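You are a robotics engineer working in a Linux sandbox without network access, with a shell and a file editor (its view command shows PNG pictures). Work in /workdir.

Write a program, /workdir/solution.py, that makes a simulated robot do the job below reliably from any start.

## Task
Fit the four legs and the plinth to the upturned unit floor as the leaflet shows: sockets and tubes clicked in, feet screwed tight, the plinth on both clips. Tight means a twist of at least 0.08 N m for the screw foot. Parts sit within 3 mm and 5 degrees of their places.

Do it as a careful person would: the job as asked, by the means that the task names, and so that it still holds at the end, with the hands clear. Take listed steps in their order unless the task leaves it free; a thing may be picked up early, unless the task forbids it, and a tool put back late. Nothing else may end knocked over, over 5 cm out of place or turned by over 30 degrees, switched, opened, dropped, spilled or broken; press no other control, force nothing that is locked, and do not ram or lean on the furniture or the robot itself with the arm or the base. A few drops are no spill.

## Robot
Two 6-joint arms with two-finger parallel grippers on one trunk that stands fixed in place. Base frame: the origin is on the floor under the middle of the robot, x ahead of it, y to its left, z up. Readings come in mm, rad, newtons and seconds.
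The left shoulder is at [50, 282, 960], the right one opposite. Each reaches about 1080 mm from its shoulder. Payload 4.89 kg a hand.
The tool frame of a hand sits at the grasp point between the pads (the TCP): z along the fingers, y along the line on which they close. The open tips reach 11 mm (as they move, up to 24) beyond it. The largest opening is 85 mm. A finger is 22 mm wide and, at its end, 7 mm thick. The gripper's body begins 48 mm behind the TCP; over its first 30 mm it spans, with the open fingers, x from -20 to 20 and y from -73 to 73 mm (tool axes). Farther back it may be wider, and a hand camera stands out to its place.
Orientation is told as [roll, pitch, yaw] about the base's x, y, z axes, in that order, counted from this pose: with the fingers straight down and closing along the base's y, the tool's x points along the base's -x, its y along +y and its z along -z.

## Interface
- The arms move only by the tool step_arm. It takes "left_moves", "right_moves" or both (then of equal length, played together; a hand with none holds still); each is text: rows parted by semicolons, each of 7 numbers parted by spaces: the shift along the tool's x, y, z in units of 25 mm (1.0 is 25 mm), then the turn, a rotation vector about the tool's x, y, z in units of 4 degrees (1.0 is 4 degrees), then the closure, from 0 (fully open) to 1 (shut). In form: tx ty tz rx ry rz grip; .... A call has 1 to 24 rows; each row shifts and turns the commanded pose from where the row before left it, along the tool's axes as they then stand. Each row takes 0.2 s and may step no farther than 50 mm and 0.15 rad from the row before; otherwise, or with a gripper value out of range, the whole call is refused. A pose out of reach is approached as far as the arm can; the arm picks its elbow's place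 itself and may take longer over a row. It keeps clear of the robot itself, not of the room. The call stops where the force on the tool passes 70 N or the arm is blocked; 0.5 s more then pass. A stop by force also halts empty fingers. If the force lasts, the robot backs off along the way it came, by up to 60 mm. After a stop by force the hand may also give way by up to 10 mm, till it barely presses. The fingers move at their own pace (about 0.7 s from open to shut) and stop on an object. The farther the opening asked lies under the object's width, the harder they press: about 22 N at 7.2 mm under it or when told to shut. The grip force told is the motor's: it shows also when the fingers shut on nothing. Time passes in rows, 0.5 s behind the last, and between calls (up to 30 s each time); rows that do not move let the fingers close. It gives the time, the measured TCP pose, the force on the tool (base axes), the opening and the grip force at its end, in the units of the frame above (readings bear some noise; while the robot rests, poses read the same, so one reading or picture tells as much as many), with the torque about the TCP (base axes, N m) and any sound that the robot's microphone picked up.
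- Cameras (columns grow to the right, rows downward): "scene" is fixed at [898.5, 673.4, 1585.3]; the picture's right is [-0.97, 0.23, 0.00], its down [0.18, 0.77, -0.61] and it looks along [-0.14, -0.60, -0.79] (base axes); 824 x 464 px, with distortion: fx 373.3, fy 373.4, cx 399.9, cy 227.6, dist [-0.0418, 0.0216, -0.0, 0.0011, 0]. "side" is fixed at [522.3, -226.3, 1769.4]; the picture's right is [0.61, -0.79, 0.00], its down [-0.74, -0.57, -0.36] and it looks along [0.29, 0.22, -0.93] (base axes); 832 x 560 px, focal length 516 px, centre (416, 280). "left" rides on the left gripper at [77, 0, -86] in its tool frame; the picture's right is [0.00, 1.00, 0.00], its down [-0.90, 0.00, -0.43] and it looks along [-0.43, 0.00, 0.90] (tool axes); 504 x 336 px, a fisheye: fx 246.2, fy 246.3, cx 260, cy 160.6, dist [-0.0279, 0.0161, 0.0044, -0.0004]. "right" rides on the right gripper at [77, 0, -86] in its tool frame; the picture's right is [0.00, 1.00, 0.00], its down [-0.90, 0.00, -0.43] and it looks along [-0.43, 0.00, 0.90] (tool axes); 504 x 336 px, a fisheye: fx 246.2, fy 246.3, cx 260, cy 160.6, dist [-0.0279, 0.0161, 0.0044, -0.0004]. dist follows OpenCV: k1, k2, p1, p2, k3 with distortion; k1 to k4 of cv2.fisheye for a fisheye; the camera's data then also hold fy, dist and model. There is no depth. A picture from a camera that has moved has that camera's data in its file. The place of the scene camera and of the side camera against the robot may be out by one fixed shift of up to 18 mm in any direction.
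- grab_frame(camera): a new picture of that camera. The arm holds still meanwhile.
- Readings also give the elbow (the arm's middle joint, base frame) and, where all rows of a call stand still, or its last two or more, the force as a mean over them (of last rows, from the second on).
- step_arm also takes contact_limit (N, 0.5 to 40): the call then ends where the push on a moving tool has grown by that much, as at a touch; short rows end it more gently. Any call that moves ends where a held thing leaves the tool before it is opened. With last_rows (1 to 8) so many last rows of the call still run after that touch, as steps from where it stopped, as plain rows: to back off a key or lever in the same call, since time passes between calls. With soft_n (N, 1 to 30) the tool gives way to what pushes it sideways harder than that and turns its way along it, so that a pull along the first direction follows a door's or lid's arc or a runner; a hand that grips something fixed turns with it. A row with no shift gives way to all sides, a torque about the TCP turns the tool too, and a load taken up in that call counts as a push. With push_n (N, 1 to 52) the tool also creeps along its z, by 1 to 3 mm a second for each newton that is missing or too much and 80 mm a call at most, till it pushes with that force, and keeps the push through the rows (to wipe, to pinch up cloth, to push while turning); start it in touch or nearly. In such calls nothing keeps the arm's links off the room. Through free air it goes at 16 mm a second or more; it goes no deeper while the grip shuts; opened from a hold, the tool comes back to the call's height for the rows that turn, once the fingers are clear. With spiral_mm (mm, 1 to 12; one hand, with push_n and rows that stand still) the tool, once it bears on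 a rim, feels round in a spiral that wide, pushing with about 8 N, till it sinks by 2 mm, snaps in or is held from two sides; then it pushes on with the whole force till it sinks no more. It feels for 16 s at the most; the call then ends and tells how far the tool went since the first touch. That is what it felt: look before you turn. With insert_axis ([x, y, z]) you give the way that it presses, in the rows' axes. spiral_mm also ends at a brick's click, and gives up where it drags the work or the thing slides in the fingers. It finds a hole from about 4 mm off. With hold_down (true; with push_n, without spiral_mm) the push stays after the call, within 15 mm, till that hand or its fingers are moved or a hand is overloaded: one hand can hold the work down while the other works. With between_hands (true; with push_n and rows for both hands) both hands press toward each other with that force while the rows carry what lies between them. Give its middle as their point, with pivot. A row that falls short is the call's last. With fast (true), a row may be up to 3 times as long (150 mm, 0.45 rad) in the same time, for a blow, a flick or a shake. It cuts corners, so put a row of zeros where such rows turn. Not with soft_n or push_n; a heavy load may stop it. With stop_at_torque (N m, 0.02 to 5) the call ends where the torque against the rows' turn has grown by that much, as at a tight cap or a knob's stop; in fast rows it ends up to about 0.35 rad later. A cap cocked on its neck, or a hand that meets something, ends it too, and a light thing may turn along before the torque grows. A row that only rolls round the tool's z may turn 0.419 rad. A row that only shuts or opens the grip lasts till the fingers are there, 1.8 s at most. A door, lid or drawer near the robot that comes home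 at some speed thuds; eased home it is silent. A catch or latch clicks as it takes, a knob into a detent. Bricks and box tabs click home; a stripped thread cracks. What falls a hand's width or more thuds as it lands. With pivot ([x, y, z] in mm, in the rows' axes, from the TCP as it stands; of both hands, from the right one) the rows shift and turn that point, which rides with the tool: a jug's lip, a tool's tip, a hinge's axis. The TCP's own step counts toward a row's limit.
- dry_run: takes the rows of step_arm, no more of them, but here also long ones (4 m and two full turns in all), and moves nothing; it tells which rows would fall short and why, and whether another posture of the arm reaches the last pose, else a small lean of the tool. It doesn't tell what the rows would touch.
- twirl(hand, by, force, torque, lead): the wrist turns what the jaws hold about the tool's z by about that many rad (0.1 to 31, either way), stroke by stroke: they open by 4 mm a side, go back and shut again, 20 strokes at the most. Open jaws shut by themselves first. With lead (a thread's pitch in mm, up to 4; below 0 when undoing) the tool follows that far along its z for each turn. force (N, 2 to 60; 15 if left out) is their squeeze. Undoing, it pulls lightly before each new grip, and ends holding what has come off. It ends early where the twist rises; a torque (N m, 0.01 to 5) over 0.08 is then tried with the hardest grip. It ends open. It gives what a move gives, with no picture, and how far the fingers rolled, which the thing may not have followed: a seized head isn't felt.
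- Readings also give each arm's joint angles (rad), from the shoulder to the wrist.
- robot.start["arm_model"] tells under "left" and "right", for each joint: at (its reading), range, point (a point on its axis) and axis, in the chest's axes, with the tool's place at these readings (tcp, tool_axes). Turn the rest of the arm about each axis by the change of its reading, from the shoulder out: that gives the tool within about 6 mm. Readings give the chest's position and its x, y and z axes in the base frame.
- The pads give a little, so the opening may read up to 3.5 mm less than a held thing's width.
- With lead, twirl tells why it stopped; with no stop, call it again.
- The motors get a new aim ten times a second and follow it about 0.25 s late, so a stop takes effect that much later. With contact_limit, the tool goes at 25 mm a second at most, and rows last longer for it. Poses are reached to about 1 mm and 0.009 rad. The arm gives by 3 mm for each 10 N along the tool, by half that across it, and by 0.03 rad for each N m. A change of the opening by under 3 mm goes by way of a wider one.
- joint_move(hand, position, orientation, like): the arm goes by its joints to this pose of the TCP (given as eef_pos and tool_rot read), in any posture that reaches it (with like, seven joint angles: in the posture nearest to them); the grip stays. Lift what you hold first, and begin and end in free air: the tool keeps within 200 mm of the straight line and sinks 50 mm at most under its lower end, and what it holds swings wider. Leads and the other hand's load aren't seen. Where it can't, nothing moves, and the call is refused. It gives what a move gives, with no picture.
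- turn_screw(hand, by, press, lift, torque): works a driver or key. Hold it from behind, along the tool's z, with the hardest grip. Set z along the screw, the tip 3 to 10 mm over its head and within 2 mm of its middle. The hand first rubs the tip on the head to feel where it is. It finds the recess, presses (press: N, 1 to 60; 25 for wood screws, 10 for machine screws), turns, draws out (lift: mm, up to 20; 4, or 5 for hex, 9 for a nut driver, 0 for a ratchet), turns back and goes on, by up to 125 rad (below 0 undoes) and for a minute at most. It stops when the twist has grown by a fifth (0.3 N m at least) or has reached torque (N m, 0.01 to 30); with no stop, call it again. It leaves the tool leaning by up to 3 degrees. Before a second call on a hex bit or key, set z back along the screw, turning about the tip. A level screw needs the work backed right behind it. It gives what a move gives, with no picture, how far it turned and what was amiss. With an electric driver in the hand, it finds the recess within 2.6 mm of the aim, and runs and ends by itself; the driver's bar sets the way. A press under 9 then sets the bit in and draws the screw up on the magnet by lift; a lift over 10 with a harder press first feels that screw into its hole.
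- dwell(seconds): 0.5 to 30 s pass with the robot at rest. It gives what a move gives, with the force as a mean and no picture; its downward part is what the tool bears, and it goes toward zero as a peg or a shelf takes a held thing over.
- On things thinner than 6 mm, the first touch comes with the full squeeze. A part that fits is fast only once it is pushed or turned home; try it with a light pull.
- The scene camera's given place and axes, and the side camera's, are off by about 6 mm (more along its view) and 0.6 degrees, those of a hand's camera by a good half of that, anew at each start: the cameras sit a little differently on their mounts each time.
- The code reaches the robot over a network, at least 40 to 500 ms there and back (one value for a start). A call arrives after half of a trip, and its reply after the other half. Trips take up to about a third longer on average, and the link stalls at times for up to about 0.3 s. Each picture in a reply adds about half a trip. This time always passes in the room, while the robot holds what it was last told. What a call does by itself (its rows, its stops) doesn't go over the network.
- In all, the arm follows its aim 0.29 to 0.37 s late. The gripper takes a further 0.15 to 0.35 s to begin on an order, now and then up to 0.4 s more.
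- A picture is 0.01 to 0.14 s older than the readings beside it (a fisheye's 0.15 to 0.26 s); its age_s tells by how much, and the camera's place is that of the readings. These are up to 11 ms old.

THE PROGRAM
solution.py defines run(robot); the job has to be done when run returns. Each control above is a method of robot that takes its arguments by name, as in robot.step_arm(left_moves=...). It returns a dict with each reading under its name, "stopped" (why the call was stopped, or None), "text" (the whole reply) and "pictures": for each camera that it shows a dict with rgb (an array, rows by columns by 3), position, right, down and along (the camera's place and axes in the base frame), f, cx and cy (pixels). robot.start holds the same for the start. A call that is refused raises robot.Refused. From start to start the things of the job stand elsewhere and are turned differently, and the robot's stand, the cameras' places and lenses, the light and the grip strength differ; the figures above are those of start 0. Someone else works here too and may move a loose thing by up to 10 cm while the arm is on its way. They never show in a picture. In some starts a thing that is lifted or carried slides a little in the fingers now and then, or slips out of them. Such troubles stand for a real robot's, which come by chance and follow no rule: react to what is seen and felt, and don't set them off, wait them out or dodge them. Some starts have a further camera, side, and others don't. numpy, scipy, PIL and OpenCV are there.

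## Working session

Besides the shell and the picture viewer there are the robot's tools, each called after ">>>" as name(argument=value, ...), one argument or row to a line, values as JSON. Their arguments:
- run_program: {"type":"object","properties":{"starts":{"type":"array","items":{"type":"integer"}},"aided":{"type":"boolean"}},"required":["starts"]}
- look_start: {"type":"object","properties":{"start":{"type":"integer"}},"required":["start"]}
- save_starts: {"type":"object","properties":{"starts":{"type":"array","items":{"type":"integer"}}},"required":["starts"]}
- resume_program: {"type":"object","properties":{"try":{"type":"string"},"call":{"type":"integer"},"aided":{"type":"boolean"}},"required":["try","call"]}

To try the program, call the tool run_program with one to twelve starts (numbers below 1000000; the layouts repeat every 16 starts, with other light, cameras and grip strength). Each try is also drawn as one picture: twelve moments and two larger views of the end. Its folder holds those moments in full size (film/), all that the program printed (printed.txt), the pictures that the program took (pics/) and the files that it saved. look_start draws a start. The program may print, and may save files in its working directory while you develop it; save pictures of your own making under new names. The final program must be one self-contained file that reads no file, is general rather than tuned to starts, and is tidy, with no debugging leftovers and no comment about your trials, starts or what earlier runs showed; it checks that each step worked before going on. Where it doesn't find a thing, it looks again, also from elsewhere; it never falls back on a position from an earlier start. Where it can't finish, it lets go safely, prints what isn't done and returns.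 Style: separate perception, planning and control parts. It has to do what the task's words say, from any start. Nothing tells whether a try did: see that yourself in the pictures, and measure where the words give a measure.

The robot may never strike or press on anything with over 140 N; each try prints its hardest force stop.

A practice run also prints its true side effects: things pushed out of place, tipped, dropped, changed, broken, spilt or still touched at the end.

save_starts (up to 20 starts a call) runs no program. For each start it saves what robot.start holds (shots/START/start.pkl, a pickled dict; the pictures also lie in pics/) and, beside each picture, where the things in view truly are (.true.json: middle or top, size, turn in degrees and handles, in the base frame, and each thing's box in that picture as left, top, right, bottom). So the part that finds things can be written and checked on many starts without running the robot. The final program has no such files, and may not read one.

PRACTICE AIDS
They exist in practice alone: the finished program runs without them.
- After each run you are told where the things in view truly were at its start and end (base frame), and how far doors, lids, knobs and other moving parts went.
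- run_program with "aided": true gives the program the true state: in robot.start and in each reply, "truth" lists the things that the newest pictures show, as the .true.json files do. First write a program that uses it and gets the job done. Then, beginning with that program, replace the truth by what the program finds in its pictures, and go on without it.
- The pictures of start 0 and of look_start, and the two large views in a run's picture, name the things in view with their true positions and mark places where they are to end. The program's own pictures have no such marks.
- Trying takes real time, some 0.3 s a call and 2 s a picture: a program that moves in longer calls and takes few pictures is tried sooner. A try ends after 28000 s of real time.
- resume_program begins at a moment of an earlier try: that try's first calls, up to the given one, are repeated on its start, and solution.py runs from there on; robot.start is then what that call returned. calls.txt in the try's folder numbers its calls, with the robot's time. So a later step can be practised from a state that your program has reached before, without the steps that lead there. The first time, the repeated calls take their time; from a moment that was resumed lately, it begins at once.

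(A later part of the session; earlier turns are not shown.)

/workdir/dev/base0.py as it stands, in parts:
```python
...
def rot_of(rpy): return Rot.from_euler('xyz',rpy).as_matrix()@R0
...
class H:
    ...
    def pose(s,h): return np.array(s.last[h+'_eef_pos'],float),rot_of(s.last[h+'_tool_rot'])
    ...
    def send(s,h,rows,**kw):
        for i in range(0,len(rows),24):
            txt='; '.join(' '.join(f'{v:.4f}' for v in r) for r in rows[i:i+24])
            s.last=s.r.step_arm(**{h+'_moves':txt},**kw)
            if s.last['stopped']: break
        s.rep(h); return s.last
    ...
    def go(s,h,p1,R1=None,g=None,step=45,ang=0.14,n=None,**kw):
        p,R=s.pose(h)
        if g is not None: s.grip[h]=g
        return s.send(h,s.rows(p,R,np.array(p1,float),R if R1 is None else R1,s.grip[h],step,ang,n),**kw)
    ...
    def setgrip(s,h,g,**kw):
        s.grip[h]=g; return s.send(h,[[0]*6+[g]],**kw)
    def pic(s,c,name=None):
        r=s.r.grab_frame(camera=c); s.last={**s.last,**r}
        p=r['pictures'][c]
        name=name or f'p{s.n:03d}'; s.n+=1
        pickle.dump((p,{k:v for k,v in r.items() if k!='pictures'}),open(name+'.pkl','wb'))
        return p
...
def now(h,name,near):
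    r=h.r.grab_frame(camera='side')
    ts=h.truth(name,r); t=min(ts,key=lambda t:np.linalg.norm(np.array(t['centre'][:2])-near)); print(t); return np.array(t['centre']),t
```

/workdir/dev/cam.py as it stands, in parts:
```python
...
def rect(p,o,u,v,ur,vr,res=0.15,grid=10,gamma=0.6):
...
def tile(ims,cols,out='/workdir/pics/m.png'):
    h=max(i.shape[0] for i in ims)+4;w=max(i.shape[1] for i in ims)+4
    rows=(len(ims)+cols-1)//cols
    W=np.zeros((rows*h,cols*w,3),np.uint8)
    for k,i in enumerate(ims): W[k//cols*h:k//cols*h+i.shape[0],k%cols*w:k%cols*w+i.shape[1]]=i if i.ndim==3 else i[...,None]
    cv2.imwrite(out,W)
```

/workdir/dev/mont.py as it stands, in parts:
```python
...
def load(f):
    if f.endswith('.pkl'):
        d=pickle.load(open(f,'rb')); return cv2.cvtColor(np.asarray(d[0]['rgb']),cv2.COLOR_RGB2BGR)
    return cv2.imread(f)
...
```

View /workdir/pics/m.png

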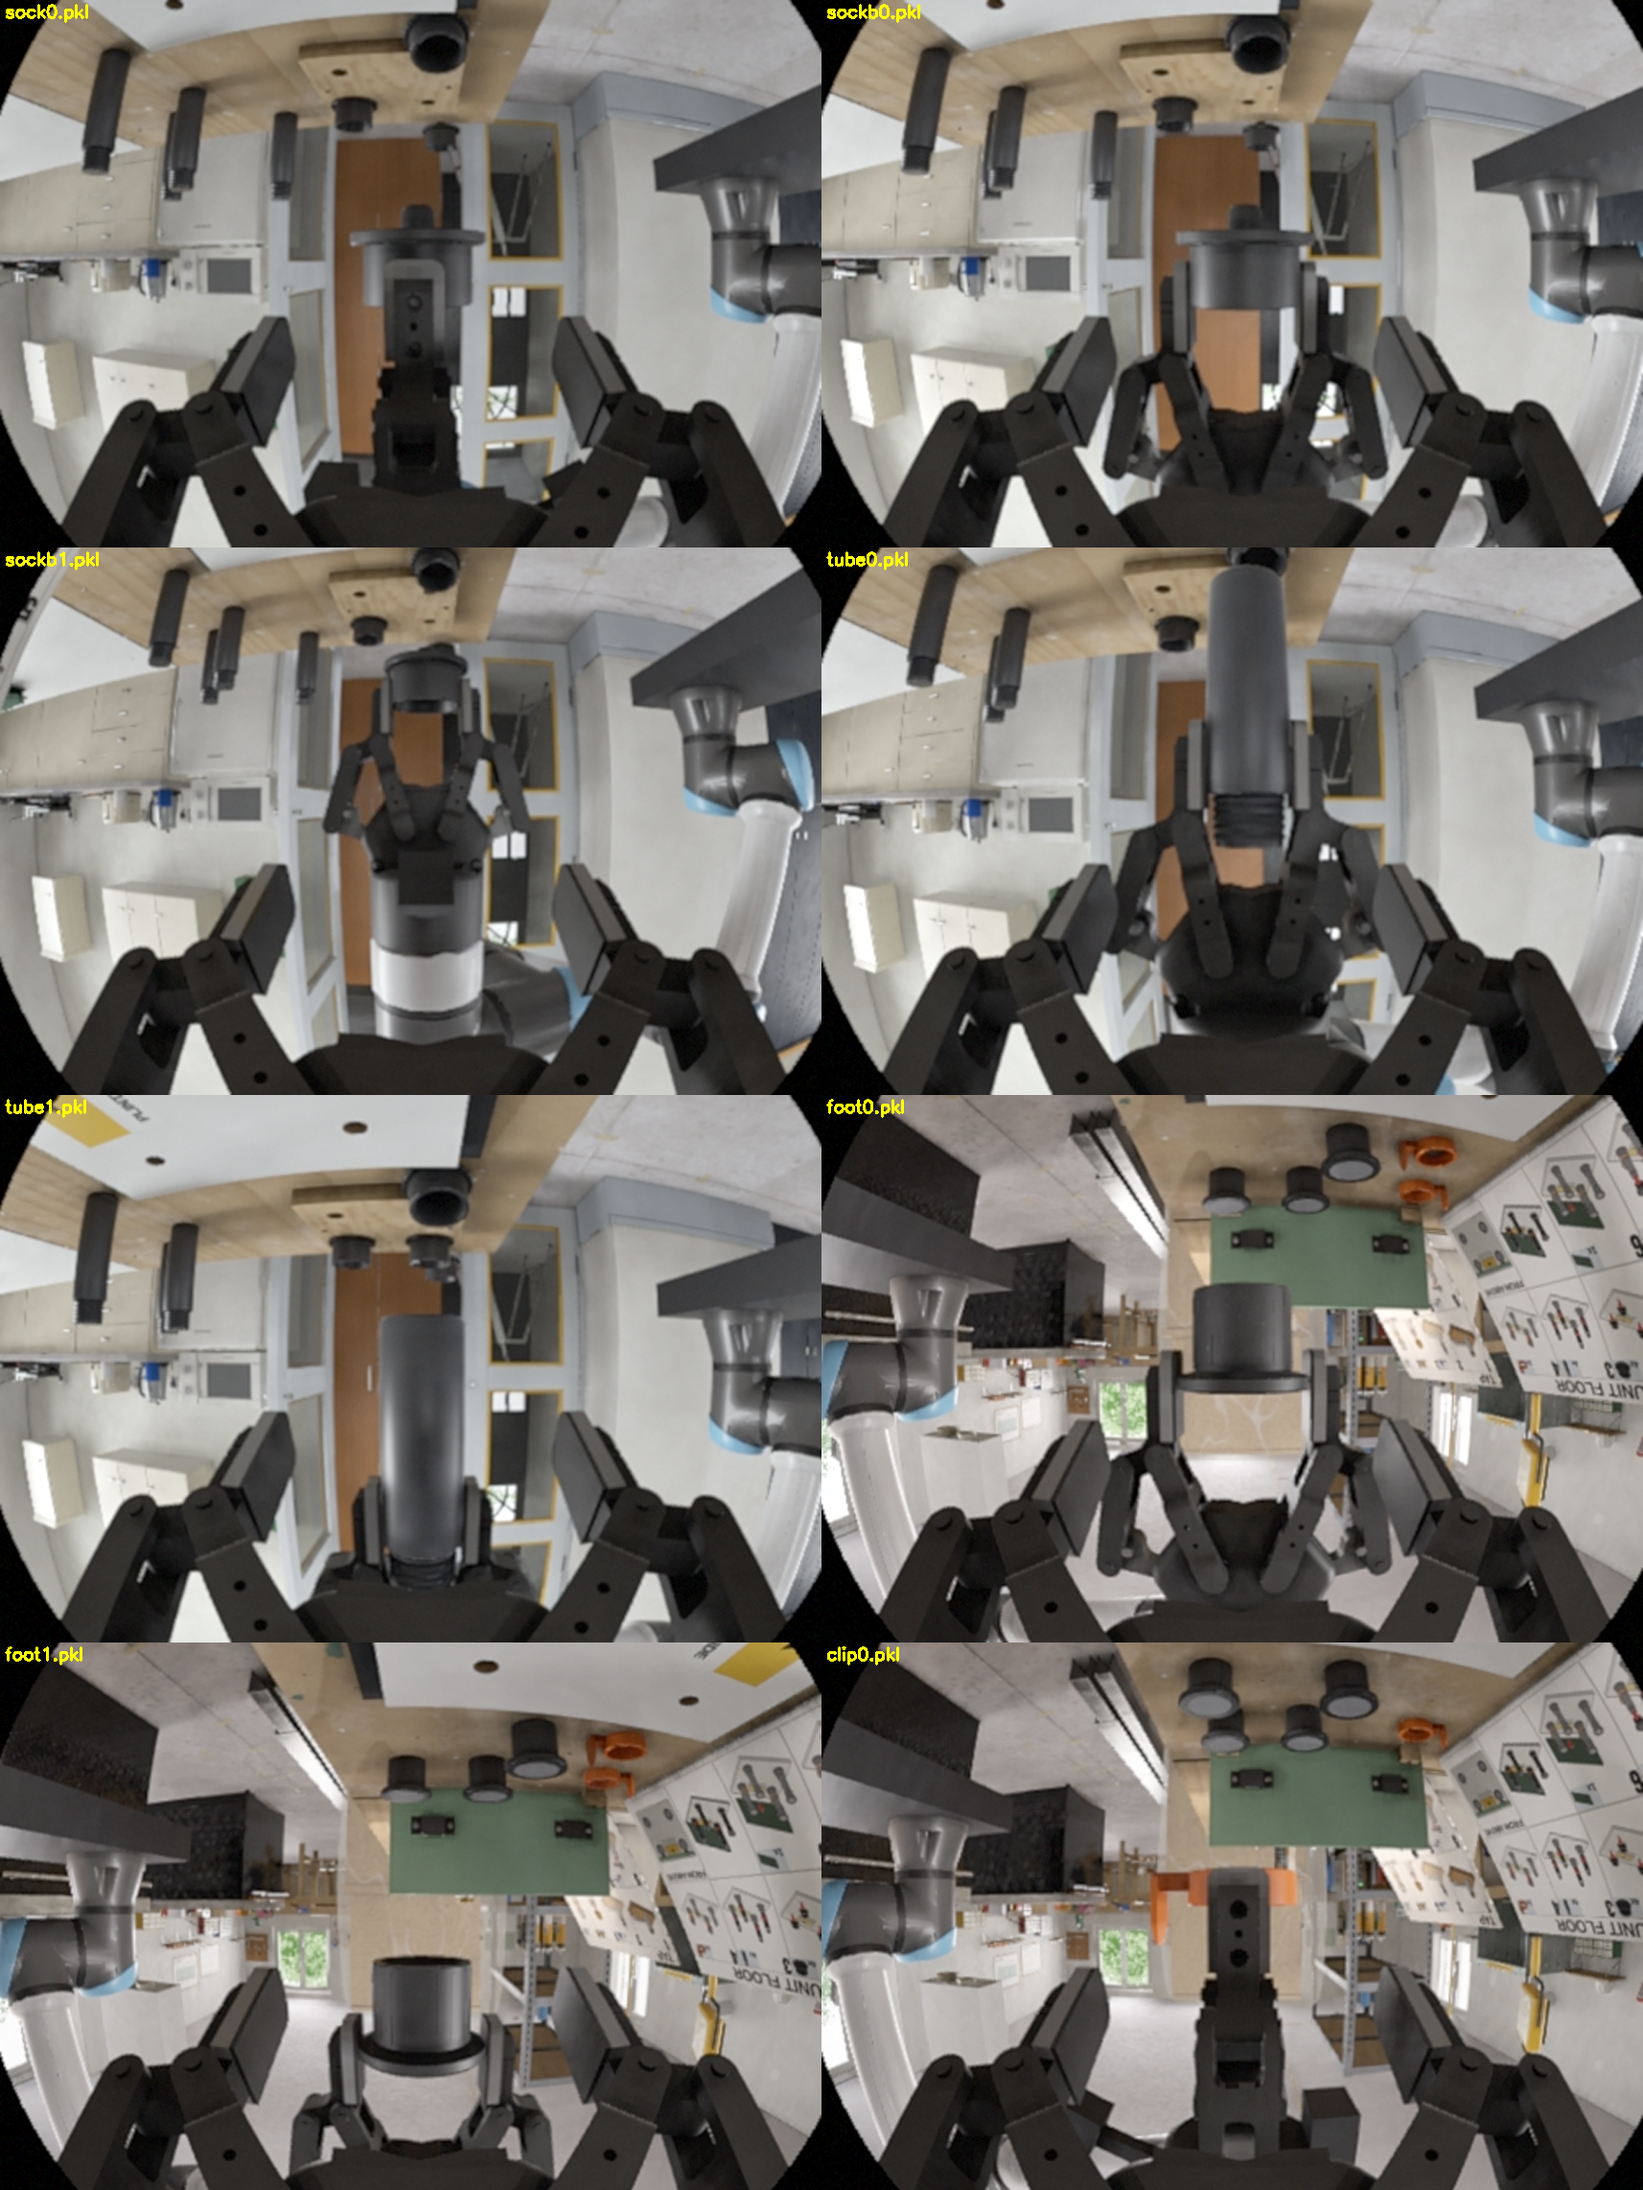

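```bash
cd /workdir/dev; sed -i "s/for k,v in r.items() if k!='pictures'/for k,v in s.last.items() if k!='pictures'/" base0.py; python3 -c "
from cam import *
ims=[]
for n,c,vr in [('sockb0',[599.2,58.8,949.7],(-55,15)),('tube0',[600,60,950],(-30,40)),('foot0',[600,-60,950],(-55,15)),('clip0',[600.7,-62.3,950.5],(-40,30)),('clipb0',[598,-58.7,950.2],(-40,30)),('clipc0',[600.8,-60.6,950.3],(-40,30))]:
    p,r=pickle.load(open(f'../runs/004_start1/{n}.pkl','rb'))
    ims.append(rect(p,c,[1,0,0],[0,0,1],(-42,42),vr,res=0.17))
print(r.keys(),r['text'])
tile(ims,3)
"
```

```text
dict_keys(['stopped', 'text', 'taken', 'truth']) taken
```

View /workdir/pics/m.png

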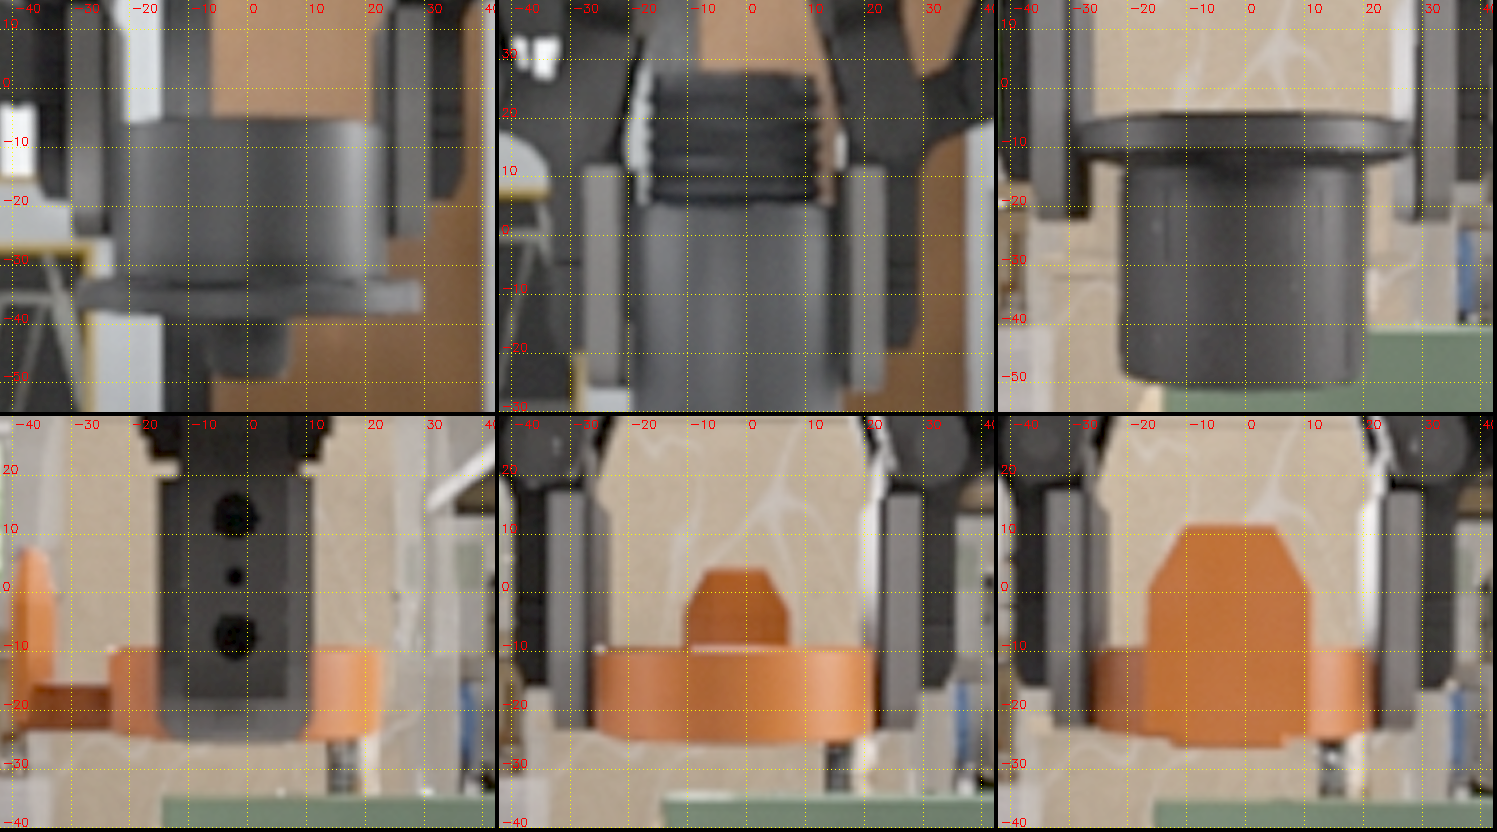

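```bash
cd /workdir/dev; grep -E "w (3|5)[0-9]\." ../runs/004_start1/printed.txt | cut -c1-130 | sed -n '1p;12p'; python3 -c "
from cam import *
ims=[]
p,r=pickle.load(open(f'../runs/002_start1/panel.pkl','rb'))
ims.append(rect(p,[710,0,740],[0,-1,0],[1,0,0],(-170,170),(-150,150),res=0.45,grid=20,gamma=1))
p,r=pickle.load(open(f'../runs/002_start1/plinth.pkl','rb'))
ims.append(rect(p,[710,-397,726],[1,0,0],[0,0,1],(-170,170),(-20,150),res=0.45,grid=20))
tile(ims,2)
"
```

```text
t59.0 left [796.9, 407.1, 814.8] [-0.003, -0.002, 0.007] F [-0.2, 0.5, -0.7] M [0.0, -0.02, 0.0] w 36.8 gf 25.6  ["left joints all
t101.9 right [573.6, -219.1, 790.2] [-0.002, -0.002, 0.0] F [0.3, -0.1, -0.6] M [-0.01, 0.01, -0.01] w 55.3 gf 25.9  ["right joint
```

View /workdir/pics/m.png

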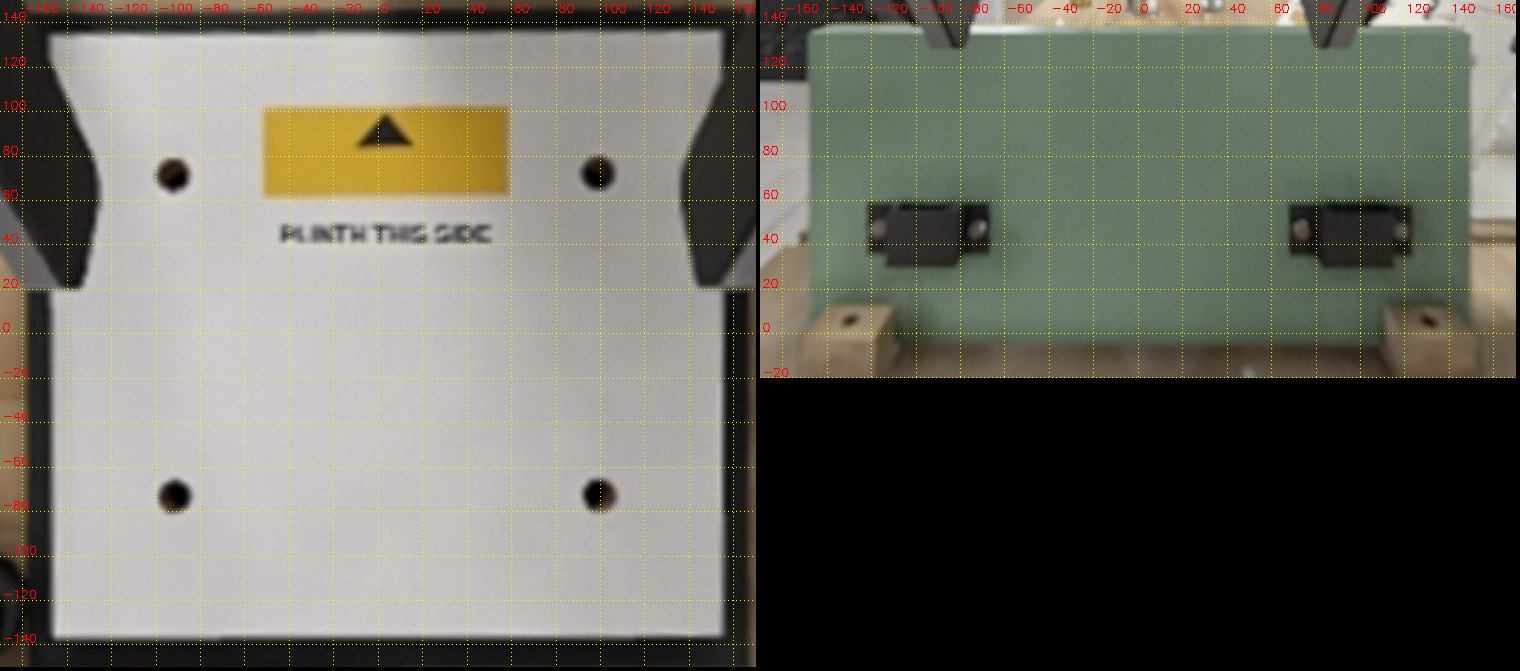

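```bash
cd /workdir && cat >> dev/base0.py <<'E'
_rep=H.rep
def rep(s,h):
    L=s.last
    extra=[l for l in L['text'].split('\n') if not l.startswith(('left_','right_','chest','t:','left joints','right joints'))]
    if not getattr(s,'quiet',0) or extra: print(f"t{L['t']:.0f}",h[0],L[h+'_eef_pos'],L[h+'_tool_rot'],'F',L[h+'_wrist_force'],'M',L[h+'_moment'],'w',L[h+'_width'],'gf',L[h+'_grip_force'],L['stopped'] or '',extra or '',{k:v for k,v in L.items() if not k.startswith(('left','right','chest')) and k not in('t','text','pictures','truth','stopped','taken')} or '')
H.rep=rep
def go2(s,hd,p,R=None,**k):
    q=getattr(s,'quiet',0); s.quiet=1; s.go(hd,p,R,**k); s.go(hd,p,R); s.quiet=q
H.go2=go2
def dz(s,h,d,n=1,**kw):
    p,R=s.pose(h); t=R.T@np.array([0,0,d])/25/n
    return s.send(h,[list(t)+[0,0,0,s.grip[h]]]*n,**kw)
H.dz=dz
Dn=rot_of([0,0,0])
def pick(h,hd,name,near,z,R=Dn,safe=960,g=0.15):
    h.quiet=1
    p=h.pose(hd)[0]; h.go(hd,[p[0],p[1],safe]); h.go(hd,[near[0],near[1],safe],R,g=g)
    c,t=now(h,name,near); z=z+c[2]
    h.go2(hd,[c[0],c[1],z+60],R); h.go2(hd,[c[0],c[1],z],R); h.quiet=0; h.setgrip(hd,1); h.quiet=1; h.go(hd,[c[0],c[1],safe]); h.quiet=0
E
cat > dev/e3.py <<'E'
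def run(robot):
    h=H(robot)
    h.go2('right',[500,-450,1050])
    pick(h,'left','socket',[595,345],21+0,safe=900)
    h.go2('left',[638,95,900]); h.go2('left',[638,95,786])
    print('socket aligned, 1.5 mm steps')
    for i in range(17): h.dz('left',-1.5)
    h.setgrip('left',0.15)
    now(h,'socket',[638,95])
    pick(h,'left','socket',[685,345],21+0,safe=900)
    h.go2('left',[638+2.5,-95,900]); h.go2('left',[638+2.5,-95,786])
    print('socket 2.5 off')
    h.dz('left',-20,n=10,contact_limit=5)
    h.send('left',[[0]*6+[1]]*3,push_n=40,spiral_mm=5)
    h.send('left',[[0]*6+[1]]*3)
    h.setgrip('left',0.15); now(h,'socket',[638,-95])
    pick(h,'left','tube',[797,406],35,safe=990,g=0.3)
    h.go2('left',[638,95,990]); h.go2('left',[638,95,876])
    print('tube aligned')
    h.dz('left',-22,n=10,contact_limit=5)
    for i in range(18): h.dz('left',-1.5)
    h.setgrip('left',0.15); now(h,'tube',[638,95])
    h.go2('left',[638,95,1000]); h.go2('left',[500,450,1050])
    pick(h,'right','foot',[572,-221],21+4,safe=960,g=0.1)
    h.go2('right',[638,95,960]); h.go2('right',[638,95,922])
    print('foot')
    h.dz('right',-40,n=20,contact_limit=4)
    now(h,'foot',[638,95])
    for i in range(6):
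        h.last=robot.twirl(hand='right',by=6.28,lead=3,torque=0.2); h.rep('right'); now(h,'foot',[638,95]); now(h,'tube',[638,95])
E
cat dev/base0.py dev/e3.py > solution.py
```

```text
(no output)
```

>>> run_program(
  starts=[1],
  aided=true,
)

```text
start 1: the program ran to its end; ended at 324 s after 123 calls; force stops 0; side effects: none; picture: runs/005_start1/film.png
truly, at the start (base frame, mm): unit floor panel middle [710.0, 0.0, 731.0], turned -90.0 degrees; plinth clip middle [787.0, -220.0, 735.0], turned 97.0 degrees; plinth clip middle [824.0, -318.0, 735.0], turned -77.0 degrees; sage plinth middle [710.0, -401.0, 796.0], turned -180.0 degrees; leg socket middle [575.0, 467.0, 741.0], turned 62.0 degrees; leg socket middle [588.0, 191.0, 742.0], turned -80.0 degrees; leg socket middle [685.0, 345.0, 747.0], turned -90.0 degrees; leg socket middle [595.0, 345.0, 747.0], turned 103.0 degrees; leg tube middle [910.0, 163.0, 782.0], turned 146.0 degrees; leg tube middle [883.0, 286.0, 782.0], turned -169.0 degrees; leg tube middle [797.0, 406.0, 782.0], turned -43.0 degrees; leg tube middle [947.0, 350.0, 782.0], turned 115.0 degrees; screw foot middle [572.0, -221.0, 741.0], turned 37.0 degrees; screw foot middle [584.0, -316.0, 741.0], turned -138.0 degrees; screw foot middle [701.0, -217.0, 741.0], turned -114.0 degrees; screw foot middle [673.0, -311.0, 741.0], turned -104.0 degrees
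truly, at the end (base frame, mm): unit floor panel middle [710.0, 0.0, 731.0], turned -90.0 degrees; plinth clip middle [787.0, -220.0, 735.0], turned 97.0 degrees; plinth clip middle [824.0, -318.0, 735.0], turned -77.0 degrees; sage plinth middle [710.0, -401.0, 796.0], turned -180.0 degrees; leg socket middle [575.0, 467.0, 741.0], turned 62.0 degrees; leg socket middle [588.0, 191.0, 742.0], turned -80.0 degrees; leg socket middle [638.0, -95.0, 749.0], turned -90.0 degrees; leg socket middle [638.0, 95.0, 750.0], turned 101.0 degrees; leg tube middle [910.0, 163.0, 782.0], turned 146.0 degrees; leg tube middle [883.0, 286.0, 782.0], turned -169.0 degrees; leg tube middle [636.0, 93.0, 809.0], turned -45.0 degrees; leg tube middle [947.0, 350.0, 782.0], turned 115.0 degrees; screw foot middle [634.0, 91.0, 870.0], turned 40.0 degrees; screw foot middle [584.0, -316.0, 741.0], turned -138.0 degrees; screw foot middle [701.0, -217.0, 741.0], turned -114.0 degrees; screw foot middle [673.0, -311.0, 741.0], turned -104.0 degrees
'yaw': 37.0, 'tilt': 0, 'foot_top_z': [856.0, 898.0]}
{'name': 'leg tube', 'centre': [638.0, 95.0, 808.0], 'size': [37.0, 37.0, 125.0], 'yaw': -43.0, 'tilt': 0, 'foot_top_z': [745.0, 870.0]}
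t190 r [637.4, 95.8, 900.3] [0.014, -0.008, 0.018] F [-0.6, 0.3, -1.2] M [-0.02, 0.0, 0.0] w 69.0 gf 0.0  ['fingers rolled: 6.283', 'strokes: 4'] {'fingers rolled': 6.283, 'strokes': 4}
{'name': 'screw foot', 'centre': [638.0, 96.0, 873.0], 'size': [56.0, 56.0, 42.0], 'yaw': 38.0, 'tilt': 0, 'foot_top_z': [852.0, 894.0]}
{'name': 'leg tube', 'centre': [638.0, 95.0, 808.0], 'size': [37.0, 37.0, 125.0], 'yaw': -43.0, 'tilt': 0, 'foot_top_z': [745.0, 870.0]}
t222 r [637.9, 94.7, 897.7] [0.016, -0.004, 0.012] F [-0.5, -0.3, -0.6] M [-0.02, -0.04, -0.02] w 69.0 gf 0.1  ['fingers rolled: 6.283', 'strokes: 4'] {'fingers rolled': 6.283, 'strokes': 4}
{'name': 'screw foot', 'centre': [638.0, 95.0, 869.0], 'size': [56.0, 56.0, 42.0], 'yaw': 37.0, 'tilt': 0, 'foot_top_z': [848.0, 891.0]}
{'name': 'leg tube', 'centre': [638.0, 95.0, 808.0], 'size': [37.0, 37.0, 125.0], 'yaw': -53.0, 'tilt': 0, 'foot_top_z': [745.0, 870.0]}
t255 r [638.0, 93.9, 899.1] [0.023, -0.012, 0.016] F [0.7, -0.1, 0.2] M [0.0, 0.01, 0.01] w 69.0 gf 0.0  ['fingers rolled: 6.283', 'strokes: 4'] {'fingers rolled': 6.283, 'strokes': 4}
{'name': 'screw foot', 'centre': [637.0, 94.0, 870.0], 'size': [56.0, 56.0, 42.0], 'yaw': 38.0, 'tilt': 1, 'foot_top_z': [848.0, 891.0]}
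{'name': 'leg tube', 'centre': [637.0, 95.0, 808.0], 'size': [37.0, 37.0, 125.0], 'yaw': -48.0, 'tilt': 1, 'foot_top_z': [745.0, 871.0]}
t290 r [636.7, 92.0, 900.1] [0.031, -0.021, 0.028] F [-0.7, 0.9, -0.4] M [-0.02, 0.04, 0.02] w 69.0 gf 0.0  ['fingers rolled: 6.283', 'strokes: 4'] {'fingers rolled': 6.283, 'strokes': 4}
{'name': 'screw foot', 'centre': [636.0, 93.0, 870.0], 'size': [56.0, 56.0, 42.0], 'yaw': 39.0, 'tilt': 1, 'foot_top_z': [848.0, 892.0]}
{'name': 'leg tube', 'centre': [637.0, 94.0, 808.0], 'size': [37.0, 37.0, 125.0], 'yaw': -46.0, 'tilt': 1, 'foot_top_z': [745.0, 871.0]}
t324 r [636.1, 90.1, 901.6] [0.045, -0.023, 0.035] F [-1.2, 0.6, -0.3] M [-0.02, -0.01, 0.02] w 69.3 gf 0.0  ['fingers rolled: 6.283', 'strokes: 4'] {'fingers rolled': 6.283, 'strokes': 4}
{'name': 'screw foot', 'centre': [634.0, 91.0, 870.0], 'size': [56.0, 56.0, 42.0], 'yaw': 40.0, 'tilt': 2, 'foot_top_z': [848.0, 893.0]}
{'name': 'leg tube', 'centre': [636.0, 93.0, 809.0], 'size': [37.0, 37.0, 125.0], 'yaw': -45.0, 'tilt': 2, 'foot_top_z': [746.0, 872.0]}
```

```bash
cd /workdir/runs; d=$(ls -d * | tail -1); echo $d; sed "s/'size': [^]]*\], //; s/, 'foot_top_z.*//" $d/printed.txt | head -62 | cut -c1-420
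```

```text
005_start1
{'name': 'leg socket', 'centre': [595.0, 345.0, 747.0], 'yaw': 103.0, 'tilt': 0
t12 l [594.9, 345.7, 769.2] [0.002, -0.003, 0.0] F [0.3, -0.3, 0.7] M [0.0, -0.02, -0.01] w 45.6 gf 25.4   
socket aligned, 1.5 mm steps
t21 l [637.2, 95.5, 784.9] [0.002, -0.003, 0.0] F [-0.1, 0.1, -0.1] M [-0.02, 0.02, 0.02] w 45.6 gf 25.9   
t22 l [637.2, 95.6, 783.9] [0.002, -0.003, 0.0] F [-0.5, -0.4, -0.2] M [0.0, 0.01, 0.02] w 45.6 gf 25.4   
t23 l [638.1, 95.2, 782.0] [0.0, 0.0, 0.0] F [-0.1, 0.2, -0.9] M [0.1, -0.15, -0.02] w 45.6 gf 25.6   
t24 l [638.1, 95.3, 781.3] [-0.002, -0.005, 0.0] F [1.5, -1.7, 2.1] M [-0.07, -0.02, 0.0] w 45.6 gf 25.4   
t25 l [638.2, 95.3, 780.3] [0.001, -0.003, 0.0] F [0.0, -1.2, 3.2] M [-0.01, 0.01, 0.02] w 45.6 gf 25.5   
t26 l [638.2, 95.3, 780.0] [0.001, -0.003, 0.0] F [-0.6, 0.1, 4.6] M [0.01, 0.03, -0.01] w 45.6 gf 25.3   
t27 l [638.2, 95.3, 778.9] [0.001, -0.003, 0.0] F [-0.9, -0.1, 7.2] M [0.05, 0.07, 0.0] w 45.6 gf 25.8   
t28 l [638.3, 95.2, 777.4] [0.001, -0.003, 0.0] F [-1.3, -0.1, 5.5] M [-0.01, 0.07, 0.02] w 45.6 gf 25.8   
t29 l [638.1, 95.1, 776.6] [-0.001, -0.005, 0.0] F [-1.7, -2.1, 9.4] M [-0.06, 0.02, -0.01] w 45.6 gf 26.0   
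t30 l [638.2, 94.9, 776.4] [0.002, -0.003, 0.0] F [-2.2, 1.3, 10.4] M [0.04, 0.09, -0.01] w 45.6 gf 26.0   
t30 l [638.0, 95.3, 776.2] [-0.002, -0.005, 0.0] F [-1.8, -1.0, 12.5] M [-0.04, 0.06, 0.01] w 45.6 gf 25.6   
t31 l [638.1, 95.2, 775.4] [-0.002, -0.005, 0.0] F [-1.8, -0.7, 16.2] M [-0.04, 0.07, 0.02] w 45.6 gf 25.6   
t32 l [638.1, 95.2, 775.2] [-0.002, -0.005, 0.0] F [-2.4, -1.3, 16.7] M [-0.04, 0.11, 0.01] w 45.6 gf 26.1   
t33 l [638.1, 95.1, 771.4] [-0.002, -0.007, 0.0] F [-2.6, -1.4, 14.1] M [-0.04, 0.01, -0.03] w 45.6 gf 25.7  ['heard: snap'] {'heard': 'snap'}
t34 l [638.0, 95.1, 771.3] [0.0, -0.007, 0.0] F [-1.6, -0.1, 16.3] M [-0.01, 0.02, 0.01] w 45.6 gf 25.8   
t35 l [638.0, 95.1, 771.2] [0.0, -0.007, 0.0] F [-5.0, -1.5, 20.5] M [0.0, -0.03, 0.03] w 45.6 gf 26.0   
t36 l [638.0, 95.1, 771.2] [0.002, -0.009, 0.0] F [-4.2, -0.2, 23.2] M [0.05, 0.02, 0.03] w 45.6 gf 26.5   
t38 l [637.9, 95.1, 771.2] [0.002, -0.01, 0.0] F [-0.4, 0.8, -0.1] M [0.01, -0.02, 0.01] w 72.8 gf 0.0   
{'name': 'leg socket', 'centre': [638.0, 95.0, 749.0], 'yaw': 104.0, 'tilt': 0
{'name': 'leg socket', 'centre': [685.0, 345.0, 747.0], 'yaw': -90.0, 'tilt': 0
t48 l [684.0, 344.9, 766.7] [0.002, 0.0, 0.0] F [0.3, -0.5, -0.1] M [-0.02, 0.02, -0.01] w 46.6 gf 26.4   
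socket 2.5 off
t56 l [640.4, -94.8, 780.6] [-0.004, 0.0, 0.0] F [0.4, 0.4, 0.4] M [0.03, -0.04, -0.03] w 46.6 gf 26.0 stopped in row 5 (left hand): the force on the tool changed by as much as was asked; the commanded pose now lies on the row's line, as far along as the tool got ["stopped in row 5 (left hand): the force on the tool changed by as much as was asked; the commanded pose now lies on the row's line, as far along as the to
t61 l [637.2, -94.7, 766.3] [0.0, 0.012, 0.0] F [0.8, -0.2, 2.7] M [-0.05, -0.04, -0.01] w 46.6 gf 26.0 stopped in row 3 (left hand): it sank and bears again, or is held from two sides; the commanded pose is now the measured one ['the left tool went since the first touch: [-3.0, -0.1, -14.0]', 'heard: snap', 'stopped in row 3 (left hand): it sank and bears again, or is held from two sides; the commanded pose is now t
t63 l [637.2, -94.7, 766.4] [0.0, 0.012, 0.0] F [-1.0, -0.3, 0.4] M [-0.04, -0.03, 0.04] w 46.6 gf 26.0   
t64 l [637.3, -94.8, 765.4] [0.0, 0.012, 0.0] F [-0.1, 0.1, -0.4] M [0.01, 0.0, 0.01] w 72.1 gf 0.0   
{'name': 'leg socket', 'centre': [638.0, -95.0, 749.0], 'yaw': -90.0, 'tilt': 0
{'name': 'leg tube', 'centre': [797.0, 406.0, 782.0], 'yaw': -43.0, 'tilt': 0
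t76 l [797.3, 405.4, 817.0] [0.002, 0.004, 0.0] F [0.7, -0.5, -0.4] M [0.01, 0.05, -0.02] w 36.7 gf 26.2   
tube aligned
t85 l [637.7, 93.9, 853.2] [0.004, -0.002, 0.0] F [0.3, 1.2, 0.1] M [0.06, -0.03, -0.01] w 36.7 gf 25.6   
t86 l [637.6, 93.9, 851.2] [0.002, -0.002, 0.0] F [-0.4, 1.2, -1.0] M [0.03, 0.02, 0.0] w 36.7 gf 25.7   
t87 l [637.7, 94.2, 850.0] [0.002, -0.002, 0.0] F [0.2, -0.2, -0.7] M [0.01, 0.0, 0.0] w 36.7 gf 25.9   
t88 l [637.7, 94.2, 848.8] [0.002, -0.002, 0.0] F [-0.5, 0.0, -0.3] M [0.0, 0.02, -0.05] w 36.7 gf 25.6   
t89 l [637.8, 94.0, 846.6] [0.002, -0.002, 0.0] F [0.6, -0.2, 0.0] M [0.02, 0.02, 0.01] w 36.7 gf 25.6   
t90 l [637.6, 94.3, 845.4] [0.002, -0.002, 0.0] F [0.5, 0.3, -0.2] M [0.01, 0.02, -0.01] w 36.7 gf 26.0   
t91 l [637.7, 94.1, 844.3] [0.002, -0.002, 0.0] F [0.2, -0.3, -0.2] M [0.03, -0.03, -0.02] w 36.7 gf 25.9   
t92 l [637.8, 94.0, 843.1] [0.002, -0.002, 0.0] F [0.8, 0.3, 0.4] M [-0.01, -0.01, 0.01] w 36.7 gf 25.5   
t93 l [637.8, 94.0, 842.9] [0.002, -0.002, 0.0] F [-0.5, -0.3, 2.3] M [0.01, 0.0, 0.01] w 36.7 gf 25.6   
t94 l [637.8, 94.6, 842.1] [0.0, 0.0, 0.0] F [-0.8, 0.6, 4.9] M [-0.04, 0.1, 0.0] w 36.7 gf 25.8  ['heard: snap'] {'heard': 'snap'}
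t94 l [637.7, 94.5, 842.1] [0.002, -0.002, 0.0] F [-0.1, 2.1, 9.2] M [0.0, 0.12, 0.01] w 36.7 gf 25.6   
t95 l [637.9, 94.5, 842.1] [0.002, 0.0, 0.0] F [-1.9, 0.8, 12.3] M [0.02, 0.19, 0.02] w 36.7 gf 25.5   
t96 l [637.9, 94.4, 842.1] [0.004, -0.004, 0.0] F [0.2, 2.6, 15.8] M [0.03, 0.18, -0.01] w 36.7 gf 25.4   
t97 l [638.2, 94.4, 842.1] [0.004, -0.002, 0.0] F [-3.7, 1.2, 19.4] M [0.08, 0.17, 0.03] w 36.7 gf 25.8   
t98 l [638.3, 94.4, 842.0] [0.002, -0.002, 0.0] F [-3.9, 2.8, 21.8] M [0.06, 0.19, 0.0] w 36.7 gf 26.3   
t99 l [638.4, 94.4, 841.9] [0.004, -0.004, 0.0] F [-5.8, 2.5, 23.9] M [0.07, 0.21, -0.01] w 36.7 gf 25.9   
t100 l [638.5, 94.4, 841.8] [0.004, -0.007, 0.0] F [-7.0, 2.6, 28.0] M [0.13, 0.14, 0.05] w 36.7 gf 25.3   
t101 l [638.6, 94.2, 841.3] [0.005, -0.01, 0.0] F [-4.4, 3.7, 29.0] M [0.15, 0.05, -0.02] w 36.7 gf 25.9   
t102 l [638.8, 94.1, 839.2] [0.005, -0.01, -0.002] F [-4.6, 5.5, 28.1] M [0.19, 0.06, -0.04] w 36.7 gf 26.1   
t104 l [638.5, 94.4, 839.2] [0.003, -0.012, -0.002] F [-1.5, 0.5, -0.3] M [-0.01, 0.01, -0.01] w 72.5 gf 0.0   
{'name': 'leg tube', 'centre': [638.0, 95.0, 808.0], 'yaw': -43.0, 'tilt': 0
{'name': 'screw foot', 'centre': [572.0, -221.0, 741.0], 'yaw': 37.0, 'tilt': 0
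t120 r [573.2, -221.2, 767.0] [0.002, -0.002, 0.0] F [0.0, -0.4, -0.6] M [0.0, 0.0, -0.04] w 55.1 gf 25.5   
foot
t129 r [638.1, 95.4, 907.1] [0.0, -0.003, 0.0] F [0.6, 0.1, 0.8] M [-0.07, 0.0, -0.02] w 55.1 gf 25.5 stopped in row 10 (right hand): the force on the tool changed by as much as was asked; the commanded pose now lies on the row's line, as far along as the tool got ["stopped in row 10 (right hand): the force on the tool changed by as much as was asked; the commanded pose now lies on the row's line, as far along as the
{'name': 'screw foot', 'centre': [638.0, 95.0, 881.0], 'yaw': 36.0, 'tilt': 0
t159 r [637.5, 95.7, 903.7] [0.005, -0.004, 0.009] F [-0.6, 0.4, 0.4] M [0.0, 0.02, -0.02] w 69.0 gf 0.0  ['fingers rolled: 6.283', 'strokes: 4'] {'fingers rolled': 6.283, 'strokes': 4}
{'name': 'screw foot', 'centre': [638.0, 95.0, 877.0], 'yaw': 37.0, 'tilt': 0
{'name': 'leg tube', 'centre': [638.0, 95.0, 808.0], 'yaw': -43.0, 'tilt': 0
```

```bash
cd /workdir; grep -n twirl runs/005_start1/calls.txt; cat > dev/e4.py <<'E'
def run(robot):
    h=H(robot)
    print(robot.start.keys())
    h.send('right',[[0]*6+[0.19]])
    h.go2('right',[638,95,895],Dn,g=0.19)
    h.setgrip('right',1)
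    for i in range(14):
        h.send('right',[[0,0,0.33/25,0,0,7.5/2,1]]*2+[[0]*6+[1]]*3)
        if i%4==3: now(h,'tube',[638,95])
        if i==5:
            h.setgrip('right',0.19); h.send('right',[[0,0,0,0,0,-6,0.19]]*12); h.setgrip('right',1)
    r=robot.grab_frame(camera='side')
    print([t for t in r['truth'] if abs(t['centre'][0]-638)+abs(t['centre'][1]-95)<20])
    h.setgrip('right',0.19)
    h.go2('right',[638,95,895],Dn)
    h.last=robot.twirl(hand='right',by=3,lead=4,torque=0.1); h.rep('right')
E
cat dev/base0.py dev/e4.py > solution.py
```

```text
106:106 159.1 s twirl
109:109 189.9 s twirl
112:112 221.5 s twirl
115:115 254.8 s twirl
118:118 289.6 s twirl
121:121 323.5 s twirl
```

>>> resume_program(
  try="005_start1",
  call=109,
  aided=true,
)

```text
start 1: the program ran to its end; ended at 243 s after 29 calls; force stops 0; side effects: none; picture: runs/006_start1/film.png
truly, at the start (base frame, mm): unit floor panel middle [710.0, 0.0, 731.0], turned -90.0 degrees; plinth clip middle [787.0, -220.0, 735.0], turned 97.0 degrees; plinth clip middle [824.0, -318.0, 735.0], turned -77.0 degrees; sage plinth middle [710.0, -401.0, 796.0], turned -180.0 degrees; leg socket middle [575.0, 467.0, 741.0], turned 62.0 degrees; leg socket middle [588.0, 191.0, 742.0], turned -80.0 degrees; leg socket middle [685.0, 345.0, 747.0], turned -90.0 degrees; leg socket middle [595.0, 345.0, 747.0], turned 103.0 degrees; leg tube middle [910.0, 163.0, 782.0], turned 146.0 degrees; leg tube middle [883.0, 286.0, 782.0], turned -169.0 degrees; leg tube middle [797.0, 406.0, 782.0], turned -43.0 degrees; leg tube middle [947.0, 350.0, 782.0], turned 115.0 degrees; screw foot middle [572.0, -221.0, 741.0], turned 37.0 degrees; screw foot middle [584.0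, -316.0, 741.0], turned -138.0 degrees; screw foot middle [701.0, -217.0, 741.0], turned -114.0 degrees; screw foot middle [673.0, -311.0, 741.0], turned -104.0 degrees
truly, at the end (base frame, mm): unit floor panel middle [710.0, 0.0, 731.0], turned -90.0 degrees; plinth clip middle [787.0, -220.0, 735.0], turned 97.0 degrees; plinth clip middle [824.0, -318.0, 735.0], turned -77.0 degrees; sage plinth middle [710.0, -401.0, 796.0], turned -180.0 degrees; leg socket middle [575.0, 467.0, 741.0], turned 62.0 degrees; leg socket middle [588.0, 191.0, 742.0], turned -80.0 degrees; leg socket middle [638.0, -95.0, 749.0], turned -90.0 degrees; leg socket middle [638.0, 95.0, 749.0], turned 70.0 degrees; leg tube middle [910.0, 163.0, 782.0], turned 146.0 degrees; leg tube middle [883.0, 286.0, 782.0], turned -169.0 degrees; leg tube middle [639.0, 95.0, 808.0], turned -76.0 degrees; leg tube middle [947.0, 350.0, 782.0], turned 115.0 degrees; screw foot middle [639.0, 94.0, 869.0], turned 3.0 degrees; screw foot middle [584.0, -316.0, 741.0], turned -138.0 degrees; screw foot middle [701.0, -217.0, 741.0], turned -114.0 degrees; screw foot middle [673.0, -311.0, 741.0], turned -104.0 degrees
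.3] M [0.1, 0.04, 0.0] w 55.1 gf 25.0  ['right hand out of reach, approached as far as the arm can: row 1 (row 1: joint 6 at its end (1 is at the shoulder); short by 1.0 mm and 0.262 rad)'] 
t206 r [638.3, 94.0, 893.8] [-0.007, 0.006, -2.511] F [-0.1, -0.1, 0.1] M [0.03, -0.05, -0.03] w 68.9 gf 0.0   
t209 r [638.8, 92.8, 891.8] [-0.002, -0.009, 2.517] F [0.0, -0.8, -0.5] M [-0.03, 0.02, -0.03] w 68.9 gf 0.1   
t211 r [638.9, 93.1, 892.1] [-0.002, -0.009, 2.517] F [0.7, 0.8, 3.0] M [-0.04, 0.03, 0.03] w 55.5 gf 25.6   
t212 r [638.5, 93.0, 891.8] [0.002, -0.01, 1.991] F [-0.6, 0.3, 2.2] M [-0.01, 0.09, 0.02] w 55.5 gf 25.6   
t214 r [638.0, 93.1, 891.6] [0.007, -0.01, 1.468] F [-0.8, -0.5, 2.4] M [0.03, 0.1, 0.04] w 55.5 gf 26.0   
{'name': 'leg tube', 'centre': [638.0, 95.0, 808.0], 'size': [37.0, 37.0, 125.0], 'yaw': -43.0, 'tilt': 0, 'foot_top_z': [745.0, 870.0]}
t216 r [638.4, 93.4, 891.3] [0.014, -0.003, 0.941] F [-2.1, 2.4, 2.4] M [0.09, 0.01, 0.04] w 55.5 gf 25.6   
t218 r [638.1, 93.7, 890.8] [0.014, -0.002, 0.422] F [-3.0, 2.4, 4.7] M [0.21, 0.15, 0.03] w 55.5 gf 25.7   
t219 r [638.4, 93.8, 890.5] [0.014, 0.005, -0.105] F [-1.5, 1.7, 4.3] M [0.09, 0.04, 0.0] w 55.5 gf 26.1   
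t221 r [638.6, 93.6, 890.3] [0.012, 0.012, -0.632] F [-0.2, 2.9, 3.2] M [0.12, -0.15, 0.04] w 55.5 gf 25.5   
{'name': 'leg tube', 'centre': [639.0, 94.0, 808.0], 'size': [37.0, 37.0, 125.0], 'yaw': -43.0, 'tilt': 1, 'foot_top_z': [745.0, 871.0]}
t223 r [639.2, 93.3, 890.1] [0.004, 0.016, -1.148] F [-1.4, 2.1, 4.0] M [0.07, -0.11, 0.11] w 55.5 gf 26.0   
t225 r [639.1, 93.1, 890.2] [-0.002, 0.012, -1.669] F [0.4, 0.4, 5.2] M [0.01, -0.04, 0.11] w 55.5 gf 25.8   
[{'name': 'leg socket', 'centre': [638.0, 95.0, 749.0], 'size': [58.0, 58.0, 42.0], 'yaw': 81.0, 'tilt': 1, 'foot_top_z': [728.0, 771.0]}, {'name': 'leg tube', 'centre': [639.0, 94.0, 808.0], 'size': [37.0, 37.0, 125.0], 'yaw': -65.0, 'tilt': 1, 'foot_top_z': [745.0, 871.0]}, {'name': 'screw foot', 'centre': [639.0, 92.0, 870.0], 'size': [56.0, 56.0, 42.0], 'yaw': 14.0, 'tilt': 1, 'foot_top_z': [848.0, 891.0]}]
t226 r [639.1, 93.1, 890.1] [-0.002, 0.012, -1.669] F [-0.3, 0.3, -0.6] M [0.01, 0.02, -0.06] w 69.1 gf 0.1   
t243 r [637.2, 94.7, 894.5] [-0.002, -0.005, -0.169] F [0.3, 0.0, 0.2] M [0.02, 0.04, 0.05] w 69.1 gf 0.0 the twist at the wrist rose to the torque asked for ['fingers rolled: 0.017', 'strokes: 2', 'stopped: the twist at the wrist rose to the torque asked for'] {'fingers rolled': 0.017, 'strokes': 2}
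```

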